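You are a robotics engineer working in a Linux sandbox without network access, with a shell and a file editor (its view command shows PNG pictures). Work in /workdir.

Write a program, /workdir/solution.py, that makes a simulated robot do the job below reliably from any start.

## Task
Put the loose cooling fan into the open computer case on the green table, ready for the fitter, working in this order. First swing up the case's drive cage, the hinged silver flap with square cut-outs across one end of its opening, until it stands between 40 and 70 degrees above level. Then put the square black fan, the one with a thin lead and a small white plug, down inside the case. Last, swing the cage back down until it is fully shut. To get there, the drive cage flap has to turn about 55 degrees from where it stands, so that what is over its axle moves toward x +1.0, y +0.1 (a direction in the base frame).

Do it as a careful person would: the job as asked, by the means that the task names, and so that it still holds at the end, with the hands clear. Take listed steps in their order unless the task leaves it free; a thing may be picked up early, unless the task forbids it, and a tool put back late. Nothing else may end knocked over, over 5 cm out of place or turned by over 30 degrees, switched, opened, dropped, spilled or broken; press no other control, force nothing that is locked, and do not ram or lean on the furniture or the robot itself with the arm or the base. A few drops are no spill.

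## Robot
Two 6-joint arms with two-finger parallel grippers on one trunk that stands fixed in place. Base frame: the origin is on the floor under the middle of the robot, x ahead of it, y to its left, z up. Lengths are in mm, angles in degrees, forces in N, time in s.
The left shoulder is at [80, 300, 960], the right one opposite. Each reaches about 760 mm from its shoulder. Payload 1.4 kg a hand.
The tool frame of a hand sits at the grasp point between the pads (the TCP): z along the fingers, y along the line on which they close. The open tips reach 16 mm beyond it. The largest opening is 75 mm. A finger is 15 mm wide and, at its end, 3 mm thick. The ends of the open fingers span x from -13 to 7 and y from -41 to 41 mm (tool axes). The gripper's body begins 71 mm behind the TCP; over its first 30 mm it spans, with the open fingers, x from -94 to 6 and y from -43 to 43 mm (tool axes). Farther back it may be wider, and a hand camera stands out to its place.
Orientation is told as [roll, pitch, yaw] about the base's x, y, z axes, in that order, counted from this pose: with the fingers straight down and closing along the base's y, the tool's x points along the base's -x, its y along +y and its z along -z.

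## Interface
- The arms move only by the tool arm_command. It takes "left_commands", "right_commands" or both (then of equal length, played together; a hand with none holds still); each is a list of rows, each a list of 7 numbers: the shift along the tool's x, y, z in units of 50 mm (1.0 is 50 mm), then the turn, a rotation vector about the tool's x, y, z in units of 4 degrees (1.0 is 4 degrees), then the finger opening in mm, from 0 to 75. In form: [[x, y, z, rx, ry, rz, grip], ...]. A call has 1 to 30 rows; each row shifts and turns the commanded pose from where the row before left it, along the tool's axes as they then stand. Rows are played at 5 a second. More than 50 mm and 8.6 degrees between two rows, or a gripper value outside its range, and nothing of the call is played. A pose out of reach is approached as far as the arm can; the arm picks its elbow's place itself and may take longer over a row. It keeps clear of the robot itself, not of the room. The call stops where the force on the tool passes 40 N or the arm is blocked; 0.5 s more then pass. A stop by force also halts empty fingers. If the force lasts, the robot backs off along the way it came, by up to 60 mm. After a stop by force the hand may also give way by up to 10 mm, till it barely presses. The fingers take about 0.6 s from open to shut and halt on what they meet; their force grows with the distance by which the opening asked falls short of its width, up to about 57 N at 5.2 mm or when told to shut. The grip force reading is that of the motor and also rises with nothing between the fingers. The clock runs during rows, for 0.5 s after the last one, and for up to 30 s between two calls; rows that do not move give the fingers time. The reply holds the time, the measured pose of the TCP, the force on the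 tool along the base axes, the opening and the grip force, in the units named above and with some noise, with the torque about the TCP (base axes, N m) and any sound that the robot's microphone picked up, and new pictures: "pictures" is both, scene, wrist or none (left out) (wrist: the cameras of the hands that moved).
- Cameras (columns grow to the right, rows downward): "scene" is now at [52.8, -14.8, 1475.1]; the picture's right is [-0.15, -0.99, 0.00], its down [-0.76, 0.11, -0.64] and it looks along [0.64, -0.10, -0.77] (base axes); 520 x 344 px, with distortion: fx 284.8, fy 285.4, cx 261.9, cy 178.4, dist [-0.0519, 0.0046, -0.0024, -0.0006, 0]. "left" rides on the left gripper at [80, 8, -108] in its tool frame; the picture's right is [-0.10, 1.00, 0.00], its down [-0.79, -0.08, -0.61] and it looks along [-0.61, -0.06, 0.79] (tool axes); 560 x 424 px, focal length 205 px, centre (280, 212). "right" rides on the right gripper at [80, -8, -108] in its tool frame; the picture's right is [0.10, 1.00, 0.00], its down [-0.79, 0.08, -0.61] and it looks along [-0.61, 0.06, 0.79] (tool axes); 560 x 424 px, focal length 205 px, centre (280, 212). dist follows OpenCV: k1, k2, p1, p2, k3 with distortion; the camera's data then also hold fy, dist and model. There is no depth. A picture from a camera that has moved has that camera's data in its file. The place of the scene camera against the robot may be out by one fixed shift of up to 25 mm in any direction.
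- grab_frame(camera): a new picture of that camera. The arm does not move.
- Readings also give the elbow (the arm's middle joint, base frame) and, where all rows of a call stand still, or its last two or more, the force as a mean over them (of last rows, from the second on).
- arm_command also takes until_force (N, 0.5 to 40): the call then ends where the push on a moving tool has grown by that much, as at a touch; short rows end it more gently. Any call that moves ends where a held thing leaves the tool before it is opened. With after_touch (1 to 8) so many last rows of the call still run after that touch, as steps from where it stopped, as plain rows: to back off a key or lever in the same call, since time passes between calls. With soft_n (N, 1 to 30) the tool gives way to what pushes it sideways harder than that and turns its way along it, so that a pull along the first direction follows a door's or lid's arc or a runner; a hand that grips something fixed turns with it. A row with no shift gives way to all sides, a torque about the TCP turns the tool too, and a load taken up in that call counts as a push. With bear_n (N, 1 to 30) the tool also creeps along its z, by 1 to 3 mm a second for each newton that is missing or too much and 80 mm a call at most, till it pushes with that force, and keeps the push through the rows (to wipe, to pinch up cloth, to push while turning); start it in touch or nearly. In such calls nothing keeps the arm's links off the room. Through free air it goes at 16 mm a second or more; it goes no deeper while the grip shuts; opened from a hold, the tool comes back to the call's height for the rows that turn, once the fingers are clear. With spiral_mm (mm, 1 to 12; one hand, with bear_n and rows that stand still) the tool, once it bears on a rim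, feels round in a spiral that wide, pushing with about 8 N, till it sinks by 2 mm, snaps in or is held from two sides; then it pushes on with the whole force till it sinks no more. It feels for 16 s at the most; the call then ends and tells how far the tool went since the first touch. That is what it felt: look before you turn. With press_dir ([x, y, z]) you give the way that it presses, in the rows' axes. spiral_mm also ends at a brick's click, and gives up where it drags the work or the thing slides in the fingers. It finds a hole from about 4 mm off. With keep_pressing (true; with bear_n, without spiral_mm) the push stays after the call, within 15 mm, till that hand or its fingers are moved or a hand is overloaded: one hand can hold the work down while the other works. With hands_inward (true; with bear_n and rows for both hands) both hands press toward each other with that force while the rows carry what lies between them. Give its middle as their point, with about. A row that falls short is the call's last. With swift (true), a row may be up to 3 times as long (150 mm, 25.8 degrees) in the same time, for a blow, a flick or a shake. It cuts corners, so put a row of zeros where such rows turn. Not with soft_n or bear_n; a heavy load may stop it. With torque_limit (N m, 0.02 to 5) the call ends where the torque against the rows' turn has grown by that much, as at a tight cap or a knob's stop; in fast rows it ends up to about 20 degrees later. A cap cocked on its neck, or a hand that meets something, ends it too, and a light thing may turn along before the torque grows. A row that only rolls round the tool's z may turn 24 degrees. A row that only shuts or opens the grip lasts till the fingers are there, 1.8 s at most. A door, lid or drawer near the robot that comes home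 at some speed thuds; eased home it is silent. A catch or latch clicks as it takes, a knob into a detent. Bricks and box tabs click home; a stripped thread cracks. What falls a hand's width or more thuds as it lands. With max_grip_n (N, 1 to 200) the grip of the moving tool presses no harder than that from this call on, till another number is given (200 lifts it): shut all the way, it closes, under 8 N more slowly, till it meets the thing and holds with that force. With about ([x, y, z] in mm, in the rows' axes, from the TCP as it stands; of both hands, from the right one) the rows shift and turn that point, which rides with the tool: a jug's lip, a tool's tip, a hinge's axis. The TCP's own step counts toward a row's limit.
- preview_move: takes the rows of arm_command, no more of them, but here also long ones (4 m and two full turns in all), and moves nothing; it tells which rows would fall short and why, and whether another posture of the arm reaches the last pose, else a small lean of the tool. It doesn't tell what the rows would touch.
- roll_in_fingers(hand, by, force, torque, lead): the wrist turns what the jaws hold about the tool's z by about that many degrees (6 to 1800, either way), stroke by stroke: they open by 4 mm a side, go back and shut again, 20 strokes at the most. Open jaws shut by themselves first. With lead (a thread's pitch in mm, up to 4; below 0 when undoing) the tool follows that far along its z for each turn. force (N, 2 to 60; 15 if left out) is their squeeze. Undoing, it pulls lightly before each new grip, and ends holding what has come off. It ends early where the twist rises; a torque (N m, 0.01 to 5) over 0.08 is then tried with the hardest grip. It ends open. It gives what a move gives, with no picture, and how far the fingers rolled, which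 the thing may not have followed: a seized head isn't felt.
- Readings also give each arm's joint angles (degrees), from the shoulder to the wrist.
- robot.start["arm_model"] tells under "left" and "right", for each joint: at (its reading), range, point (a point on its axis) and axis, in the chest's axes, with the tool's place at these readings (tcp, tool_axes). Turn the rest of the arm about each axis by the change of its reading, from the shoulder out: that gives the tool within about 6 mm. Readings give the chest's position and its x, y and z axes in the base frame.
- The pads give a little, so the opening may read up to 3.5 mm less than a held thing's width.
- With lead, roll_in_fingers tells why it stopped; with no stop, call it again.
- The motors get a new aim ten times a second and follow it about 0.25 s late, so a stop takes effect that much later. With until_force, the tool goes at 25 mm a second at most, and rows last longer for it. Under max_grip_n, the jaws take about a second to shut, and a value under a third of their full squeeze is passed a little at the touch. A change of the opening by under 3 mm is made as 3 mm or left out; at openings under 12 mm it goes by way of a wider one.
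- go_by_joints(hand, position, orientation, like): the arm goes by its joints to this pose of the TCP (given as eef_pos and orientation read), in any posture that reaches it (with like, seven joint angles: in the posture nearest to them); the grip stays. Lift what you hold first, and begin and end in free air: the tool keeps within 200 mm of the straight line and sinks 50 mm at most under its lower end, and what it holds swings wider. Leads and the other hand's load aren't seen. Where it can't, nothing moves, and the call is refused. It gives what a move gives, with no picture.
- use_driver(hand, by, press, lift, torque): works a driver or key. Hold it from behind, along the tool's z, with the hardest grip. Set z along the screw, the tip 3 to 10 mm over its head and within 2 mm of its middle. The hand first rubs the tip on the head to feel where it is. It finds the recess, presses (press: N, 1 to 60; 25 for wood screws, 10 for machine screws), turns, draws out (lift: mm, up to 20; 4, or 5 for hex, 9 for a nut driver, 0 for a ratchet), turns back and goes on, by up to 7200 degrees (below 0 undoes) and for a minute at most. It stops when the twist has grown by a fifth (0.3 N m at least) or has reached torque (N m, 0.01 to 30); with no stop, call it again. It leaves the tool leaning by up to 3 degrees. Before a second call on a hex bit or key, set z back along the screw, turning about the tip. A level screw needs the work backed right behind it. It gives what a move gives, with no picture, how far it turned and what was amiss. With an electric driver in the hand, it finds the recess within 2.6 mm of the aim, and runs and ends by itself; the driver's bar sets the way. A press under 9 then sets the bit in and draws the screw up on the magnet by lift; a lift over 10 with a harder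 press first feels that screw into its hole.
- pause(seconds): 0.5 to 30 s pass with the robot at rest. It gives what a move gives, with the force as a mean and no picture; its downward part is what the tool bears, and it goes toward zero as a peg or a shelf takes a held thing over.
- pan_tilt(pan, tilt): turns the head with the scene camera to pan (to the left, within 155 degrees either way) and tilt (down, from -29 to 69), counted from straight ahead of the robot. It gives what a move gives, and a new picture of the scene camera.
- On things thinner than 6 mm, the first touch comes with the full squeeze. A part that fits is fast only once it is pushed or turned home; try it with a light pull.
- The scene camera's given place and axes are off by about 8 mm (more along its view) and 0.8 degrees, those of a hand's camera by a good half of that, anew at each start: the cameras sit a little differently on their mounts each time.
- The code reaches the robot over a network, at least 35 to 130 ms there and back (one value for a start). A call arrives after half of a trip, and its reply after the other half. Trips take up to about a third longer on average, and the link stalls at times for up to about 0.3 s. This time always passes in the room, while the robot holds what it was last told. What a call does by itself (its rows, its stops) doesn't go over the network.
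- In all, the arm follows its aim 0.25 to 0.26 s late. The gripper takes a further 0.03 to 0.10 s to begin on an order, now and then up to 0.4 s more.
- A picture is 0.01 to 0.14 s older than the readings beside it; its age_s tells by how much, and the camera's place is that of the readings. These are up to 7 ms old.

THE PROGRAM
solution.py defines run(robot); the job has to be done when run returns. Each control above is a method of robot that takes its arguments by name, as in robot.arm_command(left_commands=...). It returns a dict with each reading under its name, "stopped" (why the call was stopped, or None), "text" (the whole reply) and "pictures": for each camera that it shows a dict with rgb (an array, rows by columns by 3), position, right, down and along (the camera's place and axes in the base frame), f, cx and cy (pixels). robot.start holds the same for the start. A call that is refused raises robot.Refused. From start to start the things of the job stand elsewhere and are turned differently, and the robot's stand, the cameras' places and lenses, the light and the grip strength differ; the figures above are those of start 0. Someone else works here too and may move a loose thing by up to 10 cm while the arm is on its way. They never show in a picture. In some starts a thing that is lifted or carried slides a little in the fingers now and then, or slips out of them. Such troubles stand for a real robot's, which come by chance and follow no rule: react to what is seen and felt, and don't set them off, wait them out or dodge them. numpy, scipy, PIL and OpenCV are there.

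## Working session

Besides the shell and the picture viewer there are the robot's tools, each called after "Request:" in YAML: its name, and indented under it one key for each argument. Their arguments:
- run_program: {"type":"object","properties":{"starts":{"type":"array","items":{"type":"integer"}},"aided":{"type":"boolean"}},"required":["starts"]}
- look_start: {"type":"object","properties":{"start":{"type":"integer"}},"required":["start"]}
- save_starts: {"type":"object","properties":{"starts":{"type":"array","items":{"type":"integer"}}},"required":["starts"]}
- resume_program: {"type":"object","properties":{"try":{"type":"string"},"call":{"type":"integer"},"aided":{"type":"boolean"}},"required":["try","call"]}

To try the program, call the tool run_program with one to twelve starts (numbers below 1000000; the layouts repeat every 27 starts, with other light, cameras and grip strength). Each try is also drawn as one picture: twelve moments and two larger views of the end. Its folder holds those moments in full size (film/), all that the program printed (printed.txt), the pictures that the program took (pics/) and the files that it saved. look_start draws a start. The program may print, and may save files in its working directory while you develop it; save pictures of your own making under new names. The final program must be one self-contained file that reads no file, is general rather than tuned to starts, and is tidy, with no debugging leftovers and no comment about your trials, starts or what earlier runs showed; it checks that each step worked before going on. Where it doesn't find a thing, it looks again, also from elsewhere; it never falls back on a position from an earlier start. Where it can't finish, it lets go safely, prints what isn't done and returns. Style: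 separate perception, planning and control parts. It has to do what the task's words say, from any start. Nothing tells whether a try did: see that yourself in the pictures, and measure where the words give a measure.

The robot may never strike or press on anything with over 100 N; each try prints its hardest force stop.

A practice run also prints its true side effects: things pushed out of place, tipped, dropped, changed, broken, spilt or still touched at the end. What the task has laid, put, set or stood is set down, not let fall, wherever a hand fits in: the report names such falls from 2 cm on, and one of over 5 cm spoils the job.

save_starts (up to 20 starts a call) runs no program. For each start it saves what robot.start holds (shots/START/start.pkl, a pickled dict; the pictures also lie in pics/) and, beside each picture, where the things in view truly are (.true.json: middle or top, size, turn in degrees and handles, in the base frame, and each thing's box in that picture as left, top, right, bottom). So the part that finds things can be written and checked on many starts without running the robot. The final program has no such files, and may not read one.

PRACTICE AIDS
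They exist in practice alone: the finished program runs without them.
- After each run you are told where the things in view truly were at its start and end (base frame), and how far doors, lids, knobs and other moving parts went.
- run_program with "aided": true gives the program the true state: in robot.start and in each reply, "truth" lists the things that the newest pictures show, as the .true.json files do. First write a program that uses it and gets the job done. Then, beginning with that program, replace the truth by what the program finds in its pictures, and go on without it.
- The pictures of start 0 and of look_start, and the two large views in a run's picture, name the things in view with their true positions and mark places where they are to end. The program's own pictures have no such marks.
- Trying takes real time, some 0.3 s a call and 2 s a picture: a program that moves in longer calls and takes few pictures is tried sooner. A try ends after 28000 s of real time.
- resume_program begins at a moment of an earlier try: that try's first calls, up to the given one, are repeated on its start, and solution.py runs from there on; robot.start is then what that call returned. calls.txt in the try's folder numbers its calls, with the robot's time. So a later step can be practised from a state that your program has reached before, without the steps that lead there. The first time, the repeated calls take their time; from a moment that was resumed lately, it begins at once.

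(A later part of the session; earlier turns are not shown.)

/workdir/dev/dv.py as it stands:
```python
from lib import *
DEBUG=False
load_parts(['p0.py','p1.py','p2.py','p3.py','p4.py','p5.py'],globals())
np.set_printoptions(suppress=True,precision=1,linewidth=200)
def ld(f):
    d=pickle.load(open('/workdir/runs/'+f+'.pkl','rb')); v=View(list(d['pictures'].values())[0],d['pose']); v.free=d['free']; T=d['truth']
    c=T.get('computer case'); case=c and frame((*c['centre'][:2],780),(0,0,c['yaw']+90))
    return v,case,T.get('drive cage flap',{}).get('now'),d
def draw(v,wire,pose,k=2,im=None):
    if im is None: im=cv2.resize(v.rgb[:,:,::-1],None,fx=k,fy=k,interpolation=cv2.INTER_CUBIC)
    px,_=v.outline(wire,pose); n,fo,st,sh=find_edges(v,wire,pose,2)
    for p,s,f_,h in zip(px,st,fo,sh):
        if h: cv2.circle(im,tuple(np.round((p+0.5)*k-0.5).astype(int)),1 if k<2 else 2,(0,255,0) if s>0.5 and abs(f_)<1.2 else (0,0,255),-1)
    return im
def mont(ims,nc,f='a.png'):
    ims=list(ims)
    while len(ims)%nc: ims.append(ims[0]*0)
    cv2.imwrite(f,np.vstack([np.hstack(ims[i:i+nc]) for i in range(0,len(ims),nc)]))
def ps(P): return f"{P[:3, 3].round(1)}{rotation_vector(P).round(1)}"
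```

Request:
run_program:
  starts: [55,56,57,58,59,61]

```text
start 55: the program ran to its end; ended at 588 s after 292 calls; force stops 0; side effects: none; picture: runs/019_start55/film.png
truly, at the start (base frame, mm): drive cage flap middle [747.0, 86.0, 932.0], turned to -0.0 degrees (shut 0.0, open 95.0); case fan middle [535.0, -217.0, 792.0], turned -17.0 degrees; computer case middle [656.0, 99.0, 860.0], turned -86.0 degrees; fan lead middle [528.0, -287.0, 781.0]; fan rotor middle [535.0, -217.0, 794.0], turned to -0.0 degrees (shut 0.0, open 360.0); power supply fan rotor middle [481.0, 209.0, 883.0], turned to 0.0 degrees (shut 0.0, open 360.0); fan plug middle [570.0, -303.0, 783.0], turned 180.0 degrees; kitchen scale tare button middle [544.0, 365.0, 799.0], slid to -0.0 (shut 0.0, open 2.0); card slot cover middle [491.0, -23.0, 841.0], turned -86.0 degrees; kitchen scale middle [630.0, 420.0, 789.0], turned -90.0 degrees; processor fan rotor middle [587.0, 73.0, 844.0], turned to -0.0 degrees (shut 0.0, open 360.0); dust brush middle [777.0, -410.0, 786.0], turned -180.0 degrees; pass stamp middle [780.0, -230.0, 815.0], turned -100.0 degrees; low-profile memory module middle [659.0, 79.0, 805.0], turned -86.0 degrees; top grey drawer cabinet drawer middle [628.0, -430.0, 537.0], slid to 0.0 (shut 0.0, open 315.0)
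truly, at the end (base frame, mm): drive cage flap middle [747.0, 86.0, 932.0], turned to -0.0 degrees (shut 0.0, open 95.0); case fan middle [586.0, -20.0, 825.0], turned 90.0 degrees; computer case middle [656.0, 99.0, 860.0], turned -86.0 degrees; power supply fan rotor middle [481.0, 209.0, 883.0], turned to 0.0 degrees (shut 0.0, open 360.0); kitchen scale middle [630.0, 420.0, 789.0], turned -90.0 degrees
truly, parts that move: drive cage flap turns from 0 (shut) to 95 (open) degrees: -0 at the start, -0 to 52.9 on the way, -0 at the end; fan rotor turns from 0 (shut) to 360 (open) degrees: -0 at the start, -89.6 to 14.1 on the way, -89.6 at the end; power supply fan rotor turns from 0 (shut) to 360 (open) degrees: 0 at the start, 0 to 0 on the way, 0 at the end; kitchen scale tare button slides from 0 (shut) to 2 (open) mm: -0 at the start, -0 to -0 on the way, -0 at the end; processor fan rotor turns from 0 (shut) to 360 (open) degrees: -0 at the start, -0 to -0 on the way, -0 at the end; top grey drawer cabinet drawer slides from 0 (shut) to 315 (open) mm: 0 at the start, 0 to 0 on the way, 0 at the end; top blue drawer cabinet drawer slides from 0 (shut) to 315 (open) mm: 0 at the start, 0 to 0 on the way, 0 at the end; second blue drawer cabinet drawer slides from 0 (shut) to 315 (open) mm: 0 at the start, 0 to 0 on the way, 0 at the end

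start 56: the program ran to its end; ended at 364 s after 186 calls; force stops 0; side effects: none; picture: runs/019_start56/film.png
truly, at the start (base frame, mm): drive cage flap middle [613.0, 296.0, 932.0], turned to -0.0 degrees (shut 0.0, open 95.0); case fan middle [564.0, -46.0, 792.0], turned -151.0 degrees; computer case middle [522.0, 309.0, 860.0], turned -85.0 degrees; processor fan rotor middle [453.0, 283.0, 844.0], turned to -0.0 degrees (shut 0.0, open 360.0); card slot cover middle [358.0, 186.0, 841.0], turned -85.0 degrees; power supply fan rotor middle [346.0, 417.0, 883.0], turned to 0.0 degrees (shut 0.0, open 360.0); low-profile memory module middle [525.0, 289.0, 805.0], turned -85.0 degrees; fan plug middle [470.0, -104.0, 783.0], turned -180.0 degrees; dust brush middle [677.0, -210.0, 786.0], turned -180.0 degrees; graphics card middle [692.0, -342.0, 787.0], turned -180.0 degrees; fan rotor middle [564.0, -46.0, 794.0], turned to -0.0 degrees (shut 0.0, open 360.0); fan lead middle [502.0, -14.0, 781.0]; top grey drawer cabinet drawer middle [528.0, -230.0, 537.0], slid to 0.0 (shut 0.0, open 315.0); pass stamp middle [680.0, -30.0, 815.0], turned -100.0 degrees; top blue drawer cabinet drawer middle [528.0, 110.0, 537.0], slid to 0.0 (shut 0.0, open 315.0)
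truly, at the end (base frame, mm): drive cage flap middle [613.0, 296.0, 932.0], turned to -0.0 degrees (shut 0.0, open 95.0); case fan middle [522.0, 193.0, 821.0], turned 10.0 degrees; computer case middle [522.0, 309.0, 860.0], turned -85.0 degrees; power supply fan rotor middle [347.0, 417.0, 883.0], turned to -0.0 degrees (shut 0.0, open 360.0); processor fan rotor middle [453.0, 283.0, 844.0], turned to 0.0 degrees (shut 0.0, open 360.0); card slot cover middle [358.0, 186.0, 841.0], turned -85.0 degrees; low-profile memory module middle [526.0, 289.0, 805.0], turned -85.0 degrees; kitchen scale middle [530.0, 620.0, 789.0], turned -90.0 degrees; graphics card middle [692.0, -342.0, 787.0], turned -180.0 degrees; fan rotor middle [522.0, 193.0, 822.0], turned to -118.8 degrees (shut 0.0, open 360.0); fan lead middle [485.0, 144.0, 833.0]
truly, parts that move: drive cage flap turns from 0 (shut) to 95 (open) degrees: -0 at the start, -0 to 56.8 on the way, -0 at the end; processor fan rotor turns from 0 (shut) to 360 (open) degrees: -0 at the start, -0 to -0 on the way, 0 at the end; power supply fan rotor turns from 0 (shut) to 360 (open) degrees: 0 at the start, 0 to 0 on the way, -0 at the end; fan rotor turns from 0 (shut) to 360 (open) degrees: -0 at the start, -144.9 to 19.2 on the way, -118.8 at the end; top grey drawer cabinet drawer slides from 0 (shut) to 315 (open) mm: 0 at the start, 0 to 0 on the way, 0 at the end; top blue drawer cabinet drawer slides from 0 (shut) to 315 (open) mm: 0 at the start, 0 to 0 on the way, 0 at the end; kitchen scale tare button slides from 0 (shut) to 2 (open) mm: -0 at the start, -0 to -0 on the way, -0 at the end

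start 57: the program ran to its end; ended at 298 s after 154 calls; force stops 0; side effects: none; picture: runs/019_start57/film.png
truly, at the start (base frame, mm): drive cage flap middle [775.0, 61.0, 932.0], turned to -0.0 degrees (shut 0.0, open 95.0); case fan middle [597.0, -178.0, 794.0], turned 169.0 degrees; computer case middle [685.0, 82.0, 860.0], turned -90.0 degrees; power supply fan rotor middle [519.0, 204.0, 883.0], turned to 0.0 degrees (shut 0.0, open 360.0); fan plug middle [570.0, -303.0, 782.0], turned 180.0 degrees; fan lead middle [591.0, -209.0, 783.0]; fan rotor middle [596.0, -178.0, 796.0], turned to 0.0 degrees (shut 0.0, open 360.0); kitchen scale middle [630.0, 420.0, 789.0], turned -90.0 degrees; card slot cover middle [512.0, -28.0, 841.0], turned -90.0 degrees; processor fan rotor middle [614.0, 61.0, 844.0], turned to -0.0 degrees (shut 0.0, open 360.0); low-profile memory module middle [687.0, 62.0, 805.0], turned -90.0 degrees; dust brush middle [777.0, -410.0, 786.0], turned -180.0 degrees; pass stamp middle [780.0, -230.0, 815.0], turned -100.0 degrees; top grey drawer cabinet drawer middle [628.0, -430.0, 537.0], slid to 0.0 (shut 0.0, open 315.0)
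truly, at the end (base frame, mm): drive cage flap middle [775.0, 61.0, 932.0], turned to -0.0 degrees (shut 0.0, open 95.0); case fan middle [617.0, -30.0, 824.0], turned -86.0 degrees; computer case middle [685.0, 82.0, 860.0], turned -90.0 degrees; power supply fan rotor middle [519.0, 204.0, 883.0], turned to 0.0 degrees (shut 0.0, open 360.0); kitchen scale middle [630.0, 420.0, 789.0], turned -90.0 degrees
truly, parts that move: drive cage flap turns from 0 (shut) to 95 (open) degrees: -0 at the start, -0 to 54.9 on the way, -0 at the end; power supply fan rotor turns from 0 (shut) to 360 (open) degrees: 0 at the start, 0 to 0 on the way, 0 at the end; fan rotor turns from 0 (shut) to 360 (open) degrees: 0 at the start, 0 to 20.2 on the way, 19.7 at the end; processor fan rotor turns from 0 (shut) to 360 (open) degrees: -0 at the start, -0 to -0 on the way, -0 at the end; top grey drawer cabinet drawer slides from 0 (shut) to 315 (open) mm: 0 at the start, 0 to 0 on the way, 0 at the end; kitchen scale tare button slides from 0 (shut) to 2 (open) mm: -0 at the start, -0 to -0 on the way, -0 at the end; top blue drawer cabinet drawer slides from 0 (shut) to 315 (open) mm: 0 at the start, 0 to 0 on the way, 0 at the end; second blue drawer cabinet drawer slides from 0 (shut) to 315 (open) mm: 0 at the start, 0 to 0 on the way, 0 at the end

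start 58: the program ran to its end; ended at 282 s after 148 calls; force stops 0; side effects: none; picture: runs/019_start58/film.png
truly, at the start (base frame, mm): drive cage flap middle [735.0, 103.0, 932.0], turned to -0.0 degrees (shut 0.0, open 95.0); case fan middle [611.0, -174.0, 794.0], turned 124.0 degrees; computer case middle [645.0, 125.0, 860.0], turned -91.0 degrees; fan plug middle [520.0, -304.0, 782.0], turned 180.0 degrees; power supply fan rotor middle [481.0, 249.0, 883.0], turned to 0.0 degrees (shut 0.0, open 360.0); kitchen scale tare button middle [494.0, 365.0, 799.0], slid to -0.0 (shut 0.0, open 2.0); fan lead middle [593.0, -229.0, 782.0]; fan rotor middle [611.0, -174.0, 796.0], turned to 1.1 degrees (shut 0.0, open 360.0); kitchen scale middle [580.0, 420.0, 789.0], turned -90.0 degrees; card slot cover middle [470.0, 17.0, 841.0], turned -91.0 degrees; processor fan rotor middle [574.0, 105.0, 844.0], turned to -0.0 degrees (shut 0.0, open 360.0); pass stamp middle [730.0, -230.0, 815.0], turned -100.0 degrees; dust brush middle [727.0, -410.0, 786.0], turned -180.0 degrees; low-profile memory module middle [647.0, 105.0, 805.0], turned -91.0 degrees; top grey drawer cabinet drawer middle [578.0, -430.0, 537.0], slid to 0.0 (shut 0.0, open 315.0); graphics card middle [742.0, -542.0, 787.0], turned -180.0 degrees
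truly, at the end (base frame, mm): drive cage flap middle [735.0, 103.0, 932.0], turned to -0.0 degrees (shut 0.0, open 95.0); case fan middle [562.0, 10.0, 827.0], turned 170.0 degrees; computer case middle [645.0, 125.0, 860.0], turned -91.0 degrees; power supply fan rotor middle [481.0, 249.0, 883.0], turned to 0.0 degrees (shut 0.0, open 360.0); kitchen scale middle [580.0, 420.0, 789.0], turned -90.0 degrees; dust brush middle [727.0, -410.0, 786.0], turned -180.0 degrees
truly, parts that move: drive cage flap turns from 0 (shut) to 95 (open) degrees: -0 at the start, -0 to 57.2 on the way, -0 at the end; power supply fan rotor turns from 0 (shut) to 360 (open) degrees: 0 at the start, 0 to 0 on the way, 0 at the end; kitchen scale tare button slides from 0 (shut) to 2 (open) mm: -0 at the start, -0 to -0 on the way, -0 at the end; fan rotor turns from 0 (shut) to 360 (open) degrees: 1.1 at the start, 1.1 to 17 on the way, 5.6 at the end; processor fan rotor turns from 0 (shut) to 360 (open) degrees: -0 at the start, -0 to -0 on the way, -0 at the end; top grey drawer cabinet drawer slides from 0 (shut) to 315 (open) mm: 0 at the start, 0 to 0 on the way, 0 at the end; top blue drawer cabinet drawer slides from 0 (shut) to 315 (open) mm: 0 at the start, 0 to 0 on the way, 0 at the end; second blue drawer cabinet drawer slides from 0 (shut) to 315 (open) mm: 0 at the start, 0 to 0 on the way, 0 at the end

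start 59: the program ran to its end; ended at 433 s after 222 calls; force stops 0; side effects: none; picture: runs/019_start59/film.png
truly, at the start (base frame, mm): drive cage flap middle [775.0, 61.0, 932.0], turned to -0.0 degrees (shut 0.0, open 95.0); case fan middle [664.0, -275.0, 792.0], turned -43.0 degrees; computer case middle [685.0, 82.0, 860.0], turned -90.0 degrees; power supply fan rotor middle [519.0, 204.0, 883.0], turned to 0.0 degrees (shut 0.0, open 360.0); kitchen scale tare button middle [544.0, 365.0, 799.0], slid to -0.0 (shut 0.0, open 2.0); fan plug middle [570.0, -303.0, 782.0], turned -180.0 degrees; fan lead middle [577.0, -252.0, 790.0]; kitchen scale middle [630.0, 420.0, 789.0], turned -90.0 degrees; fan rotor middle [664.0, -275.0, 794.0], turned to -0.0 degrees (shut 0.0, open 360.0); card slot cover middle [512.0, -28.0, 841.0], turned -90.0 degrees; processor fan rotor middle [614.0, 61.0, 844.0], turned to -0.0 degrees (shut 0.0, open 360.0); low-profile memory module middle [687.0, 62.0, 805.0], turned -90.0 degrees; pass stamp middle [780.0, -230.0, 815.0], turned -100.0 degrees; dust brush middle [777.0, -410.0, 786.0], turned -180.0 degrees; top grey drawer cabinet drawer middle [628.0, -430.0, 537.0], slid to 0.0 (shut 0.0, open 315.0)
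truly, at the end (base frame, mm): drive cage flap middle [775.0, 61.0, 932.0], turned to -0.0 degrees (shut 0.0, open 95.0); case fan middle [615.0, -30.0, 824.0], turned 94.0 degrees; computer case middle [685.0, 81.0, 860.0], turned -90.0 degrees; power supply fan rotor middle [519.0, 204.0, 883.0], turned to 0.0 degrees (shut 0.0, open 360.0); kitchen scale middle [630.0, 420.0, 789.0], turned -90.0 degrees
truly, parts that move: drive cage flap turns from 0 (shut) to 95 (open) degrees: -0 at the start, -0 to 59.6 on the way, -0 at the end; power supply fan rotor turns from 0 (shut) to 360 (open) degrees: 0 at the start, 0 to 0 on the way, 0 at the end; kitchen scale tare button slides from 0 (shut) to 2 (open) mm: -0 at the start, -0 to -0 on the way, -0 at the end; fan rotor turns from 0 (shut) to 360 (open) degrees: -0 at the start, -693.2 to 30.4 on the way, -693.2 at the end; processor fan rotor turns from 0 (shut) to 360 (open) degrees: -0 at the start, -0 to -0 on the way, 0 at the end; top grey drawer cabinet drawer slides from 0 (shut) to 315 (open) mm: 0 at the start, 0 to 0 on the way, 0 at the end; top blue drawer cabinet drawer slides from 0 (shut) to 315 (open) mm: 0 at the start, 0 to 0 on the way, 0 at the end; second blue drawer cabinet drawer slides from 0 (shut) to 315 (open) mm: 0 at the start, 0 to 0 on the way, 0 at the end

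start 61: the program ran to its end; ended at 292 s after 149 calls; force stops 0; side effects: none; picture: runs/019_start61/film.png
truly, at the start (base frame, mm): drive cage flap middle [775.0, 61.0, 932.0], turned to -0.0 degrees (shut 0.0, open 95.0); case fan middle [565.0, -172.0, 792.0], turned -61.0 degrees; computer case middle [685.0, 82.0, 860.0], turned -90.0 degrees; power supply fan rotor middle [519.0, 204.0, 883.0], turned to 0.0 degrees (shut 0.0, open 360.0); fan lead middle [514.0, -234.0, 781.0]; kitchen scale tare button middle [544.0, 365.0, 799.0], slid to -0.0 (shut 0.0, open 2.0); fan plug middle [570.0, -304.0, 783.0], turned 180.0 degrees; fan rotor middle [565.0, -172.0, 794.0], turned to -0.0 degrees (shut 0.0, open 360.0); kitchen scale middle [630.0, 420.0, 789.0], turned -90.0 degrees; card slot cover middle [512.0, -28.0, 841.0], turned -90.0 degrees; processor fan rotor middle [614.0, 61.0, 844.0], turned to -0.0 degrees (shut 0.0, open 360.0); low-profile memory module middle [687.0, 62.0, 805.0], turned -90.0 degrees; dust brush middle [777.0, -410.0, 786.0], turned -180.0 degrees; pass stamp middle [780.0, -230.0, 815.0], turned -100.0 degrees; top grey drawer cabinet drawer middle [628.0, -430.0, 537.0], slid to 0.0 (shut 0.0, open 315.0)
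truly, at the end (base frame, mm): drive cage flap middle [775.0, 61.0, 932.0], turned to -0.0 degrees (shut 0.0, open 95.0); case fan middle [620.0, -33.0, 826.0], turned -5.0 degrees; computer case middle [685.0, 81.0, 860.0], turned -90.0 degrees; power supply fan rotor middle [519.0, 203.0, 883.0], turned to 0.0 degrees (shut 0.0, open 360.0); kitchen scale middle [630.0, 420.0, 789.0], turned -90.0 degrees
truly, parts that move: drive cage flap turns from 0 (shut) to 95 (open) degrees: -0 at the start, -0 to 53.8 on the way, -0 at the end; power supply fan rotor turns from 0 (shut) to 360 (open) degrees: 0 at the start, 0 to 0 on the way, 0 at the end; kitchen scale tare button slides from 0 (shut) to 2 (open) mm: -0 at the start, -0 to -0 on the way, -0 at the end; fan rotor turns from 0 (shut) to 360 (open) degrees: -0 at the start, -97.9 to 14.7 on the way, -97.9 at the end; processor fan rotor turns from 0 (shut) to 360 (open) degrees: -0 at the start, -0 to -0 on the way, 0 at the end; top grey drawer cabinet drawer slides from 0 (shut) to 315 (open) mm: 0 at the start, 0 to 0 on the way, 0 at the end; top blue drawer cabinet drawer slides from 0 (shut) to 315 (open) mm: 0 at the start, 0 to 0 on the way, 0 at the end; second blue drawer cabinet drawer slides from 0 (shut) to 315 (open) mm: 0 at the start, 0 to 0 on the way, 0 at the end
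```

```bash
cd /workdir/runs; for s in 55 56 57 58 59 61; do echo == $s; grep "TEXT\|pinched\|before\|grasp\|STOP\|down\|Not\|change\|^flap\|HELD\|way up" 019_start$s/log.txt; done
```

```text
== 55
flap 0 0.91 true None
flap 53.0 0.76 true None
grasp (0, 0, -5) 11
before [-1.3 -0.8  3.9] [-0.4 -0.1 -4.7]
pinched 1.4 [ 3.1  2.  -1.3] [ -3.4  -2.2 -17.4]
way up 9
STOPPED right stopped in row 5 (right hand): the held thing left the tool; the commanded pose is now the measured one [5.5, -0.2, 0.9]
   carry 102.6 [-105. -304.   41.] err [-8.  0. -7.] lag 0 w 0.0 HELD
flap 53.0 0.74 true None
change 0.09
grasp (0, 0, -5) 11
before [-0.1  0.4  7.3] [-1.1 -0.8 -5.8]
pinched 1.4 [ 3.  -0.  -2.4] [ -4.2  -0.9 -17.3]
way up 9
STOPPED right stopped in row 5 (right hand): the held thing left the tool; the commanded pose is now the measured one [-1.3, -0.3, -0.8]
   carry 169.4 [ -75. -311.  131.] err [ 1.  0. -2.] lag 0 w 0.0 HELD
flap 53.0 0.79 true None
change 0.1
grasp (0, 0, -15) 12
before [0.2 0.7 5.9] [ 0.4 -1.5  0.2]
pinched 0.0 [ 2.2 -1.8 -4.2] [-1.8  0.3 -9.7]
flap 53.0 0.75 true None
change 0.09
grasp (0, 0, -15) 12
before [-0.6 -1.   4.8] [ 1.9 -1.   4.7]
pinched 0.0 [ 4.4 -1.3 -4. ] [-2.5  0.3 -5.4]
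flap 53.0 0.79 true None
change 0.08
grasp (270, 0, -15) 12
before [ 0.4 -1.   6.5] [ 1.1 -0.7  3.8]
pinched 0.0 [ 2.6 -2.1 -1.9] [-1.5  1.4 -8.3]
flap 53.0 0.77 true None
change 0.1
grasp (270, 0, -15) 12
before [1.8 0.  8.7] [ 1.1 -0.1  1.5]
pinched 1.4 [ 4.2 -0.7 -1.6] [ -3.1   0.5 -11. ]
way up 7
down fan [ -69. -119.   40.] t29
flap 52.0 0.8 true None
change 0.92
flap 52.0 0.79 true None
flap 0.0 0.89 true None
== 56
flap 0 0.69 true None
flap 56.5 0.71 true None
grasp (0, 0, -25) 26
before [0.2 0.3 8.7] [ 0.1 -1.5 -6.3]
pinched 1.3 [ 7.6  6.8 -1. ] [ -7.6  -8.4 -19.3]
way up 8
STOPPED right stopped in row 5 (right hand): the held thing left the tool; the commanded pose is now the measured one [1.1, 0.8, 0.7]
   carry 109.2 [ -11. -358.   37.] err [-0. -7. -7.] lag 0 w 0.0 HELD
flap 56.5 0.7 true None
change 0.12
grasp (0, 0, -15) 22
before [-1.1 -0.4  4.2] [1.8 0.6 5.6]
pinched 1.3 [ 1.8  2.  -0.8] [ 0.  -1.5 -7.6]
way up 7
down fan [ -35. -118.   61.] t48
flap 55.5 0.75 true None
change 0.95
flap 55.5 0.7 true None
  TEXT 339.8 heard: thud
flap 0 0.67 true None
== 57
flap 0.0 0.9 true None
flap 55.0 0.87 true None
grasp (0, 0, -25) 18
before [-2.2 -1.   2. ] [-1.5 -0.3 -7. ]
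pinched 1.4 [ 7.3  0.2 -2.4] [ -8.8  -0.5 -18.6]
way up 6
down fan [ -66. -124.   52.] t33
flap 54.5 0.87 true None
change 0.89
flap 54.5 0.85 true None
  TEXT 279.9 heard: thud
flap 0.0 0.89 true None
== 58
flap 0.0 0.89 true None
flap 57.5 0.81 true None
grasp (90, 0, -35) 25
before [3.1 0.2 7.9] [-3.3 -0.6 -9.9]
pinched 1.6 [ 6.4  5.1 -1.1] [ -9.9  -5.7 -22.8]
way up 8
down fan [ -77. -120.   42.] t29
flap 57.0 0.86 true None
change 0.91
flap 57.0 0.83 true None
  TEXT 258.8 heard: thud
flap 0.5 0.91 true None
== 59
flap 0.5 0.68 true None
flap 59.5 0.7 true None
grasp (0, 0, -35) 26
before [2.2 0.9 7.9] [-2.1  0.1 -8.5]
pinched 1.4 [ 9.8 -3.4  0.8] [-11.9   3.4 -23.2]
way up 7
  TEXT 123.7 heard: thud
STOPPED right stopped in row 5 (right hand): the held thing left the tool; the commanded pose is now the measured one [0.1, 1.1, 0.3]
   carry 123.7 [ -60. -315.  417.] err [ -3. -12.   4.] lag 0 w 0.0 HELD
flap 59.5 0.78 true None
change 0.09
grasp (0, 0, -35) 26
before [0.1 0.1 3.8] [-2.2  1.2 -7.5]
pinched 2.4 [12.3 -3.   1. ] [-14.4   4.2 -22.5]
way up 8
flap 59.5 0.75 true None
change 0.06
grasp (270, 0, -35) 28
before [0.7 0.6 4.2] [-1.8 -0.2 -4.9]
pinched 1.4 [10.7 -3.7  1. ] [-12.5   3.5 -19.9]
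way up 7
down fan [ -70. -116.   42.] t34
flap 59.0 0.71 true None
change 0.89
flap 59.0 0.72 true None
flap 0.0 0.77 true None
== 61
flap 0.0 0.63 true None
flap 53.5 0.71 true None
grasp (0, 0, -25) 19
before [ 1.2 -0.1  5.2] [-1.7 -1.2 -8.1]
pinched 1.1 [ 6.2  6.8 -1.6] [ -7.9  -8.  -20.5]
way up 9
down fan [ -60. -121.   46.] t34
flap 52.5 0.78 true None
change 0.86
flap 52.5 0.76 true None
  TEXT 268.9 heard: thud
flap 0 0.74 true None
```

```bash
cd /workdir/runs; for d in 018*; do echo $d; grep "pinched\|grasp\|STOP" $d/log.txt; done; grep -v drive 019_start55/log.txt | head -90; cat ../dev/e10.py; ls 019_start55 019_start55/pics | head -70
```

```text
018_start27
grasp (0, 0, -15) 11
pinched 1.4 [-7.6  2.3  2.3][-0.9 -1.8 -0.1]
018_start33
grasp (0, 0, -35) 41
pinched 1.4 [-3.9  1.1  4.9][-0.3 -1.3 -0. ]
018_start35
grasp (90, 0, -15) 12
pinched 1.3 [-4.9  0.6  1.7][-0.6 -1.4 -0.2]
018_start45
grasp (90, 0, -45) 40
pinched 1.2 [-4.7 -3.1  4.7][ 0.3 -1.6 -0.6]
018_start50
grasp (90, 0, -45) 35
pinched 1.3 [-5.4 -1.   5.3][ 0.2 -1.6 -0.4]
018_start51
grasp (0, 0, -35) 35
pinched 1.3 [-4.7  3.2  4.3][-0.5 -1.8  0.7]
calib left 0.83 [ 5.   2.9 -5.7]
calib left 0.96 [ 4.6  2.8 -5.6]
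calib right 0.88 [ 4.2 -1.8 -1.4]
scene 1 0.73 [685.9  77.9 777.4][-0.5 -0.2  3.3]
  case fit 2 0.85 168
     trim [2.3 1.3 6.4] [654.   95.7 785. ][-0.   0.   3.3]
flap 0 0.91 true None
  case fit 3 0.79 253
     trim [2.8 0.7 6.4] [653.  101.2 788.8][-0.  -0.   3.3]
  case fit 4 0.82 193
     trim [2.3 1.4 6.7] [653.5  94.9 785. ][-0.   0.   3.3]
flap 53.0 0.76 true None
scene 5 0.69 [685.3  78.2 780.3][-0.2 -0.5  3.3]
   spot [ 556 -242] 1.0
   spot [ 792 -582] 0.87
   spot [ 892 -750] 0.58
   spot [ 552 -210] 0.95
   spot [ 768 -538] 0.86
   spot [ 884 -530] 0.5
  fan fit 6 0.73 192 [ 542.4 -211.3  782.7][  0.9  -1.6 -19.7]
   
grasp (0, 0, -5) 11
  fan fit 7 0.8 175 [ 542.6 -216.9  781.3][  1.3  -2.1 -19.8] 
  fan fit 8 0.79 167 [ 541.4 -216.4  782.4][  1.5  -1.8 -19.4] 
before [-1.3 -0.8  3.9] [-0.4 -0.1 -4.7]
pinched 1.4 [ 3.1  2.  -1.3] [ -3.4  -2.2 -17.4]
way up 9
STOPPED right stopped in row 5 (right hand): the held thing left the tool; the commanded pose is now the measured one [5.5, -0.2, 0.9]
   carry 102.6 [-105. -304.   41.] err [-8.  0. -7.] lag 0 w 0.0 HELD
out 
  case fit 10 0.82 198
     trim [2.4 1.3 6.7] [653.5  95.  784. ][-0.   0.   3.3]
flap 53.0 0.74 true None
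change 0.09
scene 11 0.69 [685.2  78.3 780.5][-0.1 -0.5  3.3]
   spot [ 560 -246] 0.99
   spot [ 792 -582] 0.86
   spot [ 776 -750] 0.56
   spot [ 556 -210] 0.98
   spot [ 768 -546] 0.87
   spot [ 888 -538] 0.5
  fan fit 12 0.74 192 [ 548.  -214.9  783.9][  0.   -2.6 -19.8]
   
grasp (0, 0, -5) 11
  fan fit 13 0.81 176 [ 548.7 -219.4  783.3][  0.5  -3.2 -19.7] 
  fan fit 14 0.82 163 [ 547.9 -220.2  783.5][  0.8  -3.2 -19.6] 
before [-0.1  0.4  7.3] [-1.1 -0.8 -5.8]
pinched 1.4 [ 3.  -0.  -2.4] [ -4.2  -0.9 -17.3]
way up 9
   carry 165.9 [ -90. -310.   52.] err [0. 0. 1.] lag 2 w 1.4 
   carry 167.5 [ -78. -313.   80.] err [ -2.  -2. -11.] lag 10 w 1.4 
STOPPED right stopped in row 5 (right hand): the held thing left the tool; the commanded pose is now the measured one [-1.3, -0.3, -0.8]
   carry 169.4 [ -75. -311.  131.] err [ 1.  0. -2.] lag 0 w 0.0 HELD
out 
  case fit 16 0.82 198
     trim [2.4 1.3 6.6] [653.7  94.9 783.7][-0.  -0.   3.3]
flap 53.0 0.79 true None
change 0.1
scene 17 0.69 [685.6  78.4 780.2][-0.1 -0.5  3.3]
   spot [ 600 -318] 1.0
   spot [ 792 -582] 0.87
   spot [ 888 -750] 0.58
   spot [ 592 -294] 0.98
   spot [ 776 -554] 0.91
   spot [ 892 -606] 0.64
  fan fit 18 0.73 192 [ 587.3 -291.3  786.9][ -3.6  -0.2 -31.6]
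   
grasp (0, 0, -15) 12
  fan fit 19 0.82 181 [ 586.5 -293.9  787.5][ -3.7  -0.7 -31.8] 
  fan fit 20 0.81 174 [ 585.5 -296.5  788.5][ -3.6  -1.  -32.1] 
before [0.2 0.7 5.9] [ 0.4 -1.5  0.2]
pinched 0.0 [ 2.2 -1.8 -4.2] [-1.8  0.3 -9.7]
out 
  case fit 22 0.81 197
     trim [2.4 1.3 6.6] [653.7  94.7 784. ][-0.  -0.   3.3]
flap 53.0 0.75 true None
change 0.09
scene 23 0.68 [685.4  78.4 780.4][-0.1 -0.5  3.3]
   spot [ 592 -310] 1.0
   spot [ 792 -582] 0.87
   spot [ 888 -750] 0.57
   spot [ 592 -286] 0.97
   spot [ 776 -554] 0.94
   spot [ 744 -698] 0.5
  fan fit 24 0.74 192 [ 587.  -285.6  787. ][ -3.4  -0.3 -34.6]
   
grasp (0, 0, -15) 12
  fan fit 25 0.83 184 [ 586.8 -288.3  787.5][ -3.3  -0.8 -34.8] 
  fan fit 26 0.83 175 [ 585.7 -290.9  788.1][ -3.4  -1.  -35.1] 
before [-0.6 -1.   4.8] [ 1.9 -1.   4.7]
from dv import *
import sys
r=sys.argv[1]
ims=[]
for i in sys.argv[2:]:
    v,case,fl,d=ld(f'{r}/v{int(i):02d}')
    im=v.rgb[:,:,::-1].copy(); im=cv2.resize(im,(560,424))
    im=(255*(im/255.)**0.7).astype(np.uint8)
    cv2.putText(im,i,(5,20),0,0.7,(0,255,255),2)
    ims.append(im)
mont(ims,3)
019_start55:
calls.txt
film
film.png
joints.txt
log.txt
pics
printed.txt
solution.py
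v01.pkl
v02.pkl
v03.pkl
v04.pkl
v05.pkl
v06.pkl
v07.pkl
v08.pkl
v09.pkl
v10.pkl
v11.pkl
v12.pkl
v13.pkl
v14.pkl
v15.pkl
v16.pkl
v17.pkl
v18.pkl
v19.pkl
v20.pkl
v21.pkl
v22.pkl
v23.pkl
v24.pkl
v25.pkl
v26.pkl
v27.pkl
v28.pkl
v29.pkl
v30.pkl
v31.pkl
v32.pkl
v33.pkl
v34.pkl
v35.pkl
v36.pkl
v37.pkl
v38.pkl
v39.pkl
v40.pkl
v41.pkl
v42.pkl
v43.pkl
v44.pkl
v45.pkl
v46.pkl
v47.pkl

019_start55/pics:
000_left.json
000_left.png
000_right.json
000_right.png
000_scene.json
000_scene.png
002_left.json
002_left.png
005_left.json
005_left.png
007_right.json
007_right.png
```

```bash
cd /workdir/dev; python3 e10.py ../runs/019_start55 8 9 14 15 20 21 26 32 38; cat dv.py
```

```text
from lib import *
DEBUG=False
load_parts(['p0.py','p1.py','p2.py','p3.py','p4.py','p5.py'],globals())
np.set_printoptions(suppress=True,precision=1,linewidth=200)
def ld(f):
    d=pickle.load(open('/workdir/runs/'+f+'.pkl','rb')); v=View(list(d['pictures'].values())[0],d['pose']); v.free=d['free']; T=d['truth']
    c=T.get('computer case'); case=c and frame((*c['centre'][:2],780),(0,0,c['yaw']+90))
    return v,case,T.get('drive cage flap',{}).get('now'),d
def draw(v,wire,pose,k=2,im=None):
    if im is None: im=cv2.resize(v.rgb[:,:,::-1],None,fx=k,fy=k,interpolation=cv2.INTER_CUBIC)
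    px,_=v.outline(wire,pose); n,fo,st,sh=find_edges(v,wire,pose,2)
    for p,s,f_,h in zip(px,st,fo,sh):
        if h: cv2.circle(im,tuple(np.round((p+0.5)*k-0.5).astype(int)),1 if k<2 else 2,(0,255,0) if s>0.5 and abs(f_)<1.2 else (0,0,255),-1)
    return im
def mont(ims,nc,f='a.png'):
    ims=list(ims)
    while len(ims)%nc: ims.append(ims[0]*0)
    cv2.imwrite(f,np.vstack([np.hstack(ims[i:i+nc]) for i in range(0,len(ims),nc)]))
def ps(P): return f"{P[:3, 3].round(1)}{rotation_vector(P).round(1)}"
```

View /workdir/dev/a.png

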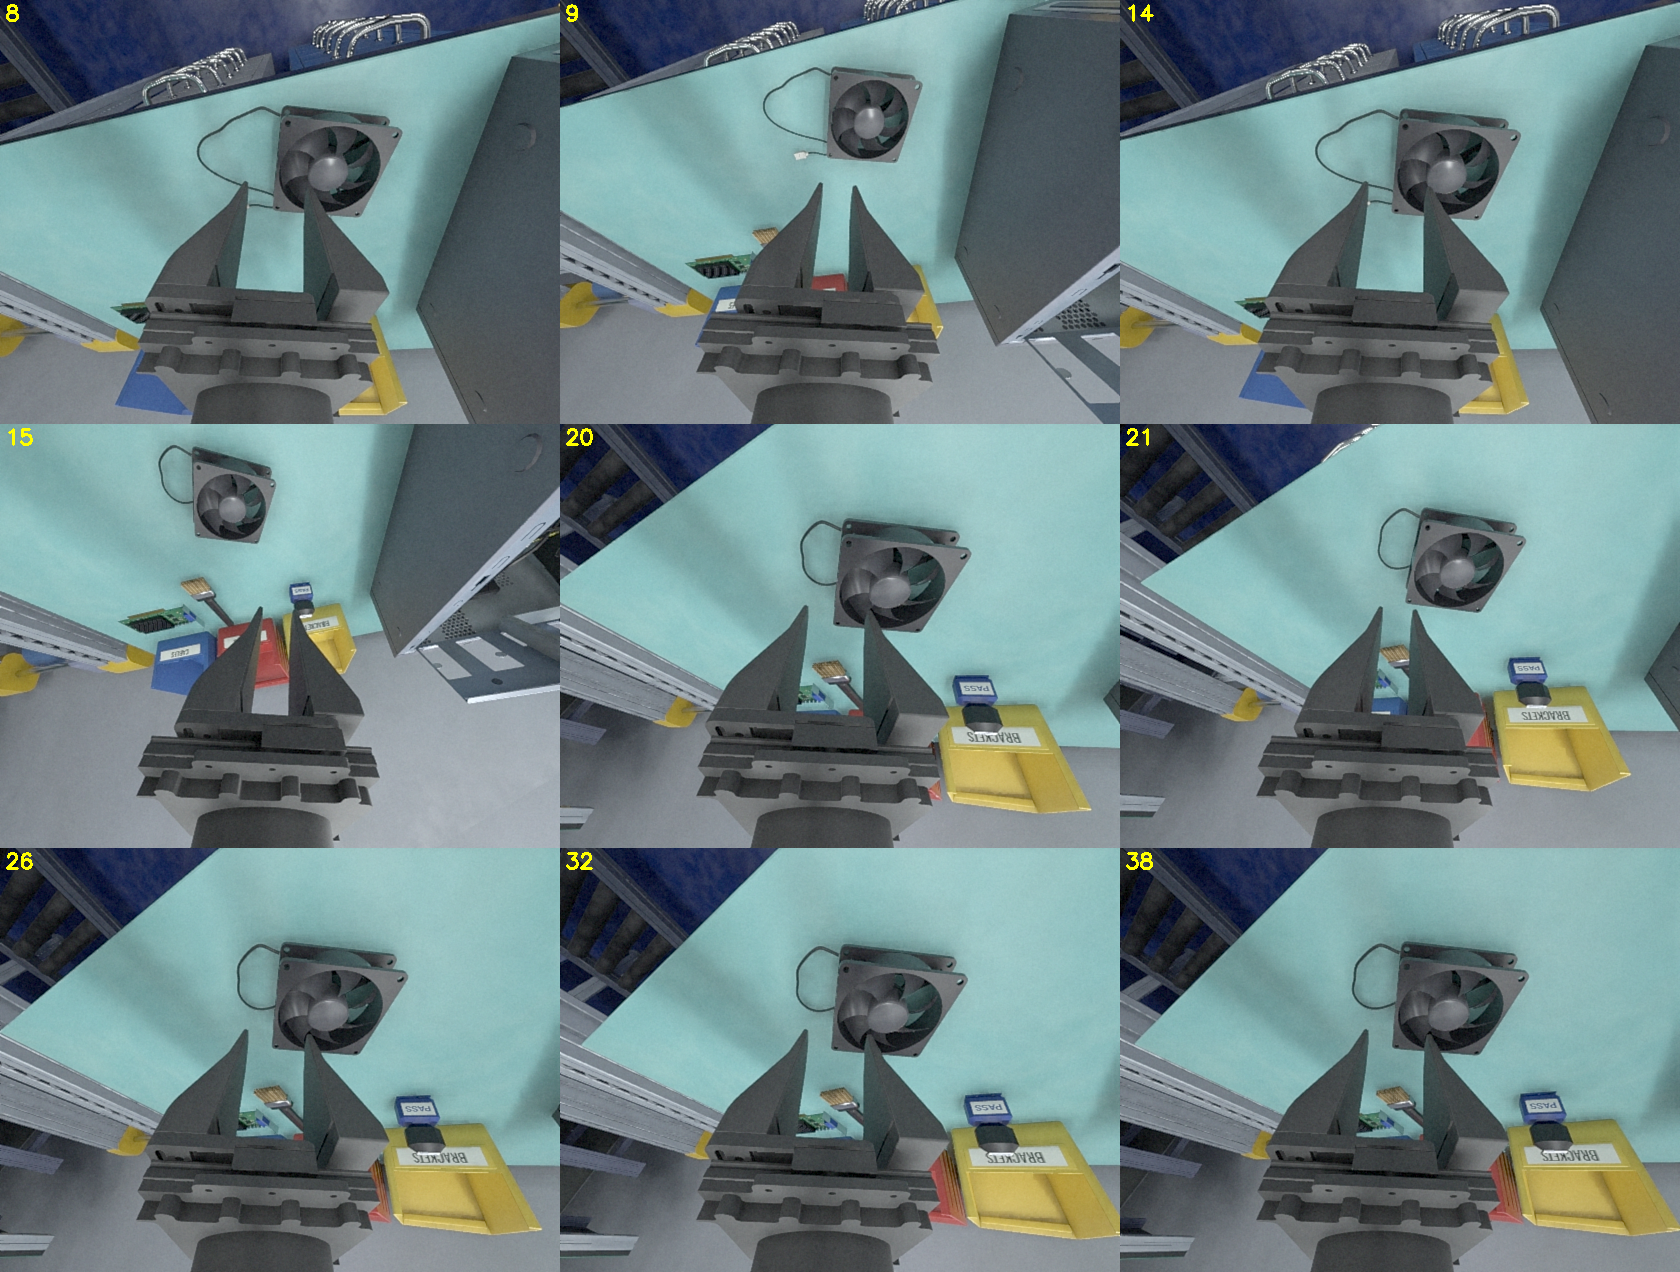

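```bash
cd /workdir/dev; for f in t?.py t1?.py; do echo "## $f"; wc -l < $f; grep -n "grip=" $f | cut -c1-170 | head -6; done; ls ../runs
```

```text
## t1.py
16
## t2.py
8
## t3.py
21
## t4.py
16
## t5.py
11
## t6.py
12
## t7.py
12
## t8.py
13
## t9.py
8
## t10.py
16
## t11.py
8
## t12.py
11
002_start1
004_start15
005_start15
006_start15
007_start15
008_start15
009_start15
010_start0
010_start1
010_start10
010_start14
010_start16
010_start22
010_start25
010_start42
010_start8
010_start9
011_start11
011_start12
011_start16
011_start18
011_start20
011_start23
011_start3
011_start4
011_start5
011_start6
012_start15
012_start6
012_start8
013_start15
013_start6
013_start8
014_start17
014_start20
015_start15
015_start24
016_start17
016_start18
016_start2
016_start6
017_start18
018_start27
018_start33
018_start35
018_start45
018_start50
018_start51
019_start55
019_start56
019_start57
019_start58
019_start59
019_start61
```

```bash
cd /workdir/runs; for d in 00[2-9]*; do echo "#### $d"; awk '/^def run/,0' $d/solution.py | cut -c1-200 | head -32; done | head -190; cat ../dev/x1.py | head -40
```

```text
#### 002_start1
#### 004_start15
def run(robot):
    print(type(robot.start['truth']), str(robot.start['truth'])[:600])
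    R=Hand(robot,'right'); L=Hand(robot,'left')
    L.move([(L.p+[0,0,100],pose(0,0,0)),([300,420,1000],pose(20,10,0))])
    R.move([([400,-260,950],pose(0,0,0))])
    R.move([([490,-212,900],pose(10,0,0))]); keep('f1',robot.grab_frame(camera='right'))
    print(R.rep['text'])
    R.move([],hold=2); R.move([],hold=2)
    R.move([([530,-205,850],pose(10,0,0))]); keep('f2',robot.grab_frame(camera='right'))
    R.move([([530,-205,825],pose(10,0,0))]); keep('f3',robot.grab_frame(camera='right'))
    R.move([([450,-212,1000],pose(10,10,0))])
    R.move([([450,-50,1030],pose(30,25,0))]); keep('c1',robot.grab_frame(camera='right'))
    R.move([([540,0,1000],pose(25,30,0))]); keep('c2',robot.grab_frame(camera='right'))
    R.move([([600,20,1000],pose(15,45,0))]); keep('c3',robot.grab_frame(camera='right'))
    R.move([([600,20,1060],pose(15,45,0)),([640,20,1060],pose(15,55,0))]); keep('c4',robot.grab_frame(camera='right'))
    keep('s1',robot.grab_frame(camera='scene'))
    R.move([([400,-300,1050],pose(0,30,0)),([300,-420,1000],pose(-20,10,0))])
    keep('s2',robot.pan_tilt(pan=5,tilt=48))
#### 005_start15
def run(robot):
    R=Hand(robot,'right'); L=Hand(robot,'left')
    L.move([(L.p+[0,0,100],pose(0,0,0))])
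    R.move([(R.p+[0,0,100],pose(0,0,0))])
    jmove(R,[350,-450,1000],pose(-25,10,0))
    jmove(L,[420,200,1120],pose(-20,60,0))
    jmove(L,[520,60,1200],pose(-40,90,0))
    robot.pan_tilt(pan=20,tilt=35); snap(robot,'g_s1','scene',L)
    jmove(L,[520,60,1200],pose(-40,90,90));  snap(robot,'g_s2','scene',L)
    snap(robot,'g75','left',L)
    L.move([],grip=40,hold=4); snap(robot,'g40','left',L)
    L.move([],grip=0,hold=4); snap(robot,'g0','left',L); snap(robot,'g_s3','scene',L)
    L.move([],grip=75,hold=4)
    robot.pan_tilt(pan=10,tilt=45)
    T=tr(robot.start); piv=np.array(T['drive cage flap']['pivot'])
    jmove(L,[520,150,1100],pose(-20,45,90)); snap(robot,'k1','left',L)
    jmove(L,[560,120,1030],pose(-20,45,90)); snap(robot,'k2','left',L)
    e=np.array([piv[0]-128,70,934.])
    Rt=pose(-10,60,90)
    jmove(L,e+[-70,10,60],Rt); snap(robot,'k3','left',L)
    L.move([(e+[-35,5,25],Rt)],grip=50,step=10); snap(robot,'k4','left',L)
    L.move([(e+[5,0,5],Rt)],step=8,hold=2); snap(robot,'k5','left',L); snap(robot,'k5s','scene',L)
    for a in (10,20,30,40,50,55):
        p=np.array([piv[0]-123*np.cos(np.radians(a)),70,piv[2]+123*np.sin(np.radians(a))+15])
        rep=L.move([(p,pose(-10,60+a*0.2,90))],step=8,pictures='wrist'); keep(f'o{a}',rep); print(a,tr(rep).get('drive cage flap',{}).get('now'),L.kin.ik(p,pose(-10,60+a*0.2,90),L.q)[1])
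    snap(robot,'k6s','scene',L)
    L.move([(L.cp+[-70,10,10],L.cR)],step=10); r=snap(robot,'k7','left',L); print(tr(r).get('drive cage flap'))
    jmove(L,[520,150,1100],pose(-20,45,90)); snap(robot,'k8','left',L)
    jmove(L,[520,150,1050],pose(-20,30,0)); snap(robot,'k9','left',L)
    jmove(L,[300,420,1050],pose(20,20,0)); r=snap(robot,'k9s','scene',L); print(tr(r).get('drive cage flap'))
#### 006_start15
def run(robot):
    R=Hand(robot,'right'); L=Hand(robot,'left')
    L.move([(L.p+[0,0,100],pose(0,0,0))])
    R.move([(R.p+[0,0,100],pose(0,0,0))])
    # left camera looks at the right hand from its side
    jmove(R,[470,-150,1020],pose(0,20,0),grip=10)
    jmove(L,[400,20,1130],pose(-80,75,0))
    def two(n):
        r=robot.grab_frame(camera='left'); r['tool']=(L.p,L.R,L.w); r['other']=(R.p,R.R,R.w); keep(n,r)
    two('h1')
    jmove(R,[470,-150,1020],pose(0,20,-90)); two('h2')
    jmove(R,[470,-150,1020],pose(0,20,90)); two('h3')
    jmove(R,[350,-450,1000],pose(-25,10,0),grip=75)
    i=0
    for p,o in (([430,150,1120],(-25,35,0)),([480,60,1080],(-30,35,0)),([500,40,1040],(-35,30,60)),([520,20,1020],(-40,35,90)),([520,20,1020],(-30,35,-90)),([580,0,1010],(-35,45,-60)),([480,150,1130],
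        jmove(L,p,pose(*o)); snap(robot,f'v{i}','left',L); i+=1
    jmove(L,[300,420,1050],pose(20,20,0))
    for p,o in (([450,-100,1100],(25,35,0)),([500,-30,1060],(30,35,90)),([500,-30,1060],(30,35,-90)),([540,-10,1000],(30,35,-90)),([540,-10,1000],(30,35,-45)),([580,-10,1010],(25,45,0))):
        jmove(R,p,pose(*o)); snap(robot,f'v{i}','right',R); i+=1
    jmove(R,[350,-450,1000],pose(-25,10,0),grip=75)
#### 007_start15
def run(robot):
    R = Hand(robot, 'right'); fan = true_fan(tr(robot.start)); FW = Wire.from_lines(FAN_LINES, 3)
    R.calibrate()
    R.move([shifted(R.pose, (0, 0, 40))])
    best = None
    for k in range(4):
        for roll in (0, 180):
            G = turn_z(90 * k) @ frame((0, -39, 25)) @ FINGERS_DOWN @ turn_z(roll) @ frame((0, 0, -16))
            j = R.arm.joints((fan @ G)[None]); c = abs(j[0, 5]) + 0.1 * (fan @ G)[0, 3]
            if best is None or c < best[0]: best = c, G
    G = best[1]
    go(R, shifted(fan @ G, (0, 0, 70)), grip=75)
    for hgt in (70, 25):
        R.settle(shifted(fan @ G, (0, 0, hgt))); v = R.look(); pr = Prior(fan, frame(v.pose[:3, 3]), 12, 2.5); ft = search(v, FW, pr)
        print('fit', ft.hits, ft.shown, (pr.state_of(ft.pose) * pr.spread).round(1)); fan = ft.pose
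    R.wait(3, grip=24)
    R.settle(shifted(fan @ G, (0, 0, 6))); st(R, 'above', shifted(fan @ G, (0, 0, 6)))
    for d in range(3, -22, -3):
        g = shifted(fan @ G, (0, 0, d)); R.move([shifted(R.aim, (0, 0, -3))], pictures='wrist'); st(R, f'd{d}', fan @ G)
    R.wait(5, grip=0, pictures='wrist'); st(R, 'shut', fan @ G)
    R.move([shifted(R.aim, (0, 0, 60))], stride=10, pictures='both'); st(R, 'up', fan @ G)
    R.move([shifted(R.aim, (0, 0, 60))], stride=20, pictures='both'); st(R, 'up', fan @ G)
    go(R, tool_pose((560, -250, 1130), 0, 70, 0), pictures='both'); st(R, 'high'); print(tr(R.reply).get('fan plug'), tr(R.reply).get('fan lead'))
    R.wait(10, pictures='both'); st(R, 'high'); print(tr(R.reply).get('fan plug'), tr(R.reply).get('fan lead'))
#### 008_start15
def run(robot):
    R = Hand(robot, 'right'); fan = true_fan(tr(robot.start)); FW = Wire.from_lines(FAN_LINES, 3)
    R.calibrate()
    R.move([shifted(R.pose, (0, 0, 40))])
    best = None
    for k in range(4):
        for roll in (0, 180):
            G = turn_z(90 * k) @ frame((0, -39, 25)) @ FINGERS_DOWN @ turn_z(roll) @ frame((0, 0, -16))
            j = R.arm.joints((fan @ G)[None]); c = abs(j[0, 5]) + (fan @ G)[1, 3]
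            if best is None or c < best[0]: best = c, G
    G = best[1]
    go(R, shifted(fan @ G, (0, 0, 70)), grip=75)
    for hgt in (70, 25):
        R.settle(shifted(fan @ G, (0, 0, hgt))); v = R.look(); pr = Prior(fan, frame(v.pose[:3, 3]), 12, 2.5); ft = search(v, FW, pr)
        print('fit', ft.hits, ft.shown, (pr.state_of(ft.pose) * pr.spread).round(1)); fan = ft.pose
    R.wait(3, grip=24)
    R.settle(shifted(fan @ G, (0, 0, 6))); st(R, 'above', shifted(fan @ G, (0, 0, 6)))
    for d in range(3, -22, -3):
        g = shifted(fan @ G, (0, 0, d)); R.move([shifted(R.aim, (0, 0, -3))], pictures='wrist'); st(R, f'd{d}', fan @ G)
    R.wait(5, grip=0, pictures='wrist'); st(R, 'shut', fan @ G)
    R.move([shifted(R.aim, (0, 0, 60))], stride=10, pictures='both'); st(R, 'up', fan @ G)
    R.move([shifted(R.aim, (0, 0, 60))], stride=20, pictures='both'); st(R, 'up', fan @ G)
    go(R, tool_pose((560, -250, 1130), 0, 70, 0), pictures='both'); st(R, 'high'); print(tr(R.reply).get('fan plug'), tr(R.reply).get('fan lead'))
    R.wait(10, pictures='both'); st(R, 'high'); print(tr(R.reply).get('fan plug'), tr(R.reply).get('fan lead'))
#### 009_start15
def run(robot):
    R = Hand(robot, 'right'); fan = true_fan(tr(robot.start)); FW = Wire.from_lines(FAN_LINES, 3)
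    R.calibrate()
    R.move([shifted(R.pose, (0, 0, 40))])
    best = None
    for k in range(4):
        for roll in (0, 180):
            G = turn_z(90 * k) @ frame((0, -39, 25)) @ FINGERS_DOWN @ turn_z(roll) @ frame((0, 0, -16))
            j = R.arm.joints((fan @ G)[None]); c = abs(j[0, 5]) + (fan @ G)[1, 3]
            if best is None or c < best[0]: best = c, G, k
    G = best[1]; K = turn_z(90 * best[2])
    go(R, shifted(fan @ G, (0, 0, 70)), grip=75)
    for hgt in (70, 25):
        R.settle(shifted(fan @ G, (0, 0, hgt))); v = R.look(); pr = Prior(fan, frame(v.pose[:3, 3]), 12, 2.5); ft = search(v, FW, pr); fan = ft.pose
    R.wait(3, grip=0)
    # closed tips, probe at points of the rotor; tool orientation kept
    for (x, y) in ((0, -28), (6, -28), (12, -26), (-6, -28), (27, 0), (27, 7), (27, -7), (27, 14), (0, 0)):
        g = fan @ K @ frame((x, y + 39, 0)) @ inverse(K) @ G
        R.move([R.toward(shifted(g, (0, 0, 8)))], 15); R.settle(shifted(g, (0, 0, 6)))
        for d in range(3):
            R.move([shifted(R.aim, (0, 0, -9))], 3, pictures='wrist' if d == 2 else 'none'); st(R, f'{x},{y} d{d}', g)
        R.move([shifted(R.aim, (0, 0, 35))], 10)


_drive_pics = []
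_follow = Hand.follow
def follow_seen(self, way, *a, **k):
    ok = _follow(self, way, *a, **k)
    if len(way) == 1 and _drive_pics:
        job = _drive_pics[0]
        ang = LIFTING.angle_at(job.case, self.pose)
        if ang > 10:
            r = self.robot.grab_frame(camera='left'); _views.append(1)
            keep('v%02d' % len(_views), dict(pictures={'left': r['pictures']['left']}, pose=self.pose @ self.mount, free=np.ones((424, 560), np.uint8), tool=self.pose, truth=tr(r), opening=self.opening, case=job.case))
            print('  pic', len(_views), 'ang', round(ang, 1), 'true', tr(r).get('drive cage flap', {}).get('now'), ps(inverse(self.pose) @ self.aim))
    return ok
Hand.follow = follow_seen
def run(robot):
    job = Job(robot)
    job.clear_view(); job.find_case(); job.survey(); _drive_pics.append(job); job.lift_flap(); job.survey()awk: fatal: cannot open file `002_start1/solution.py' for reading: No such file or directory
```

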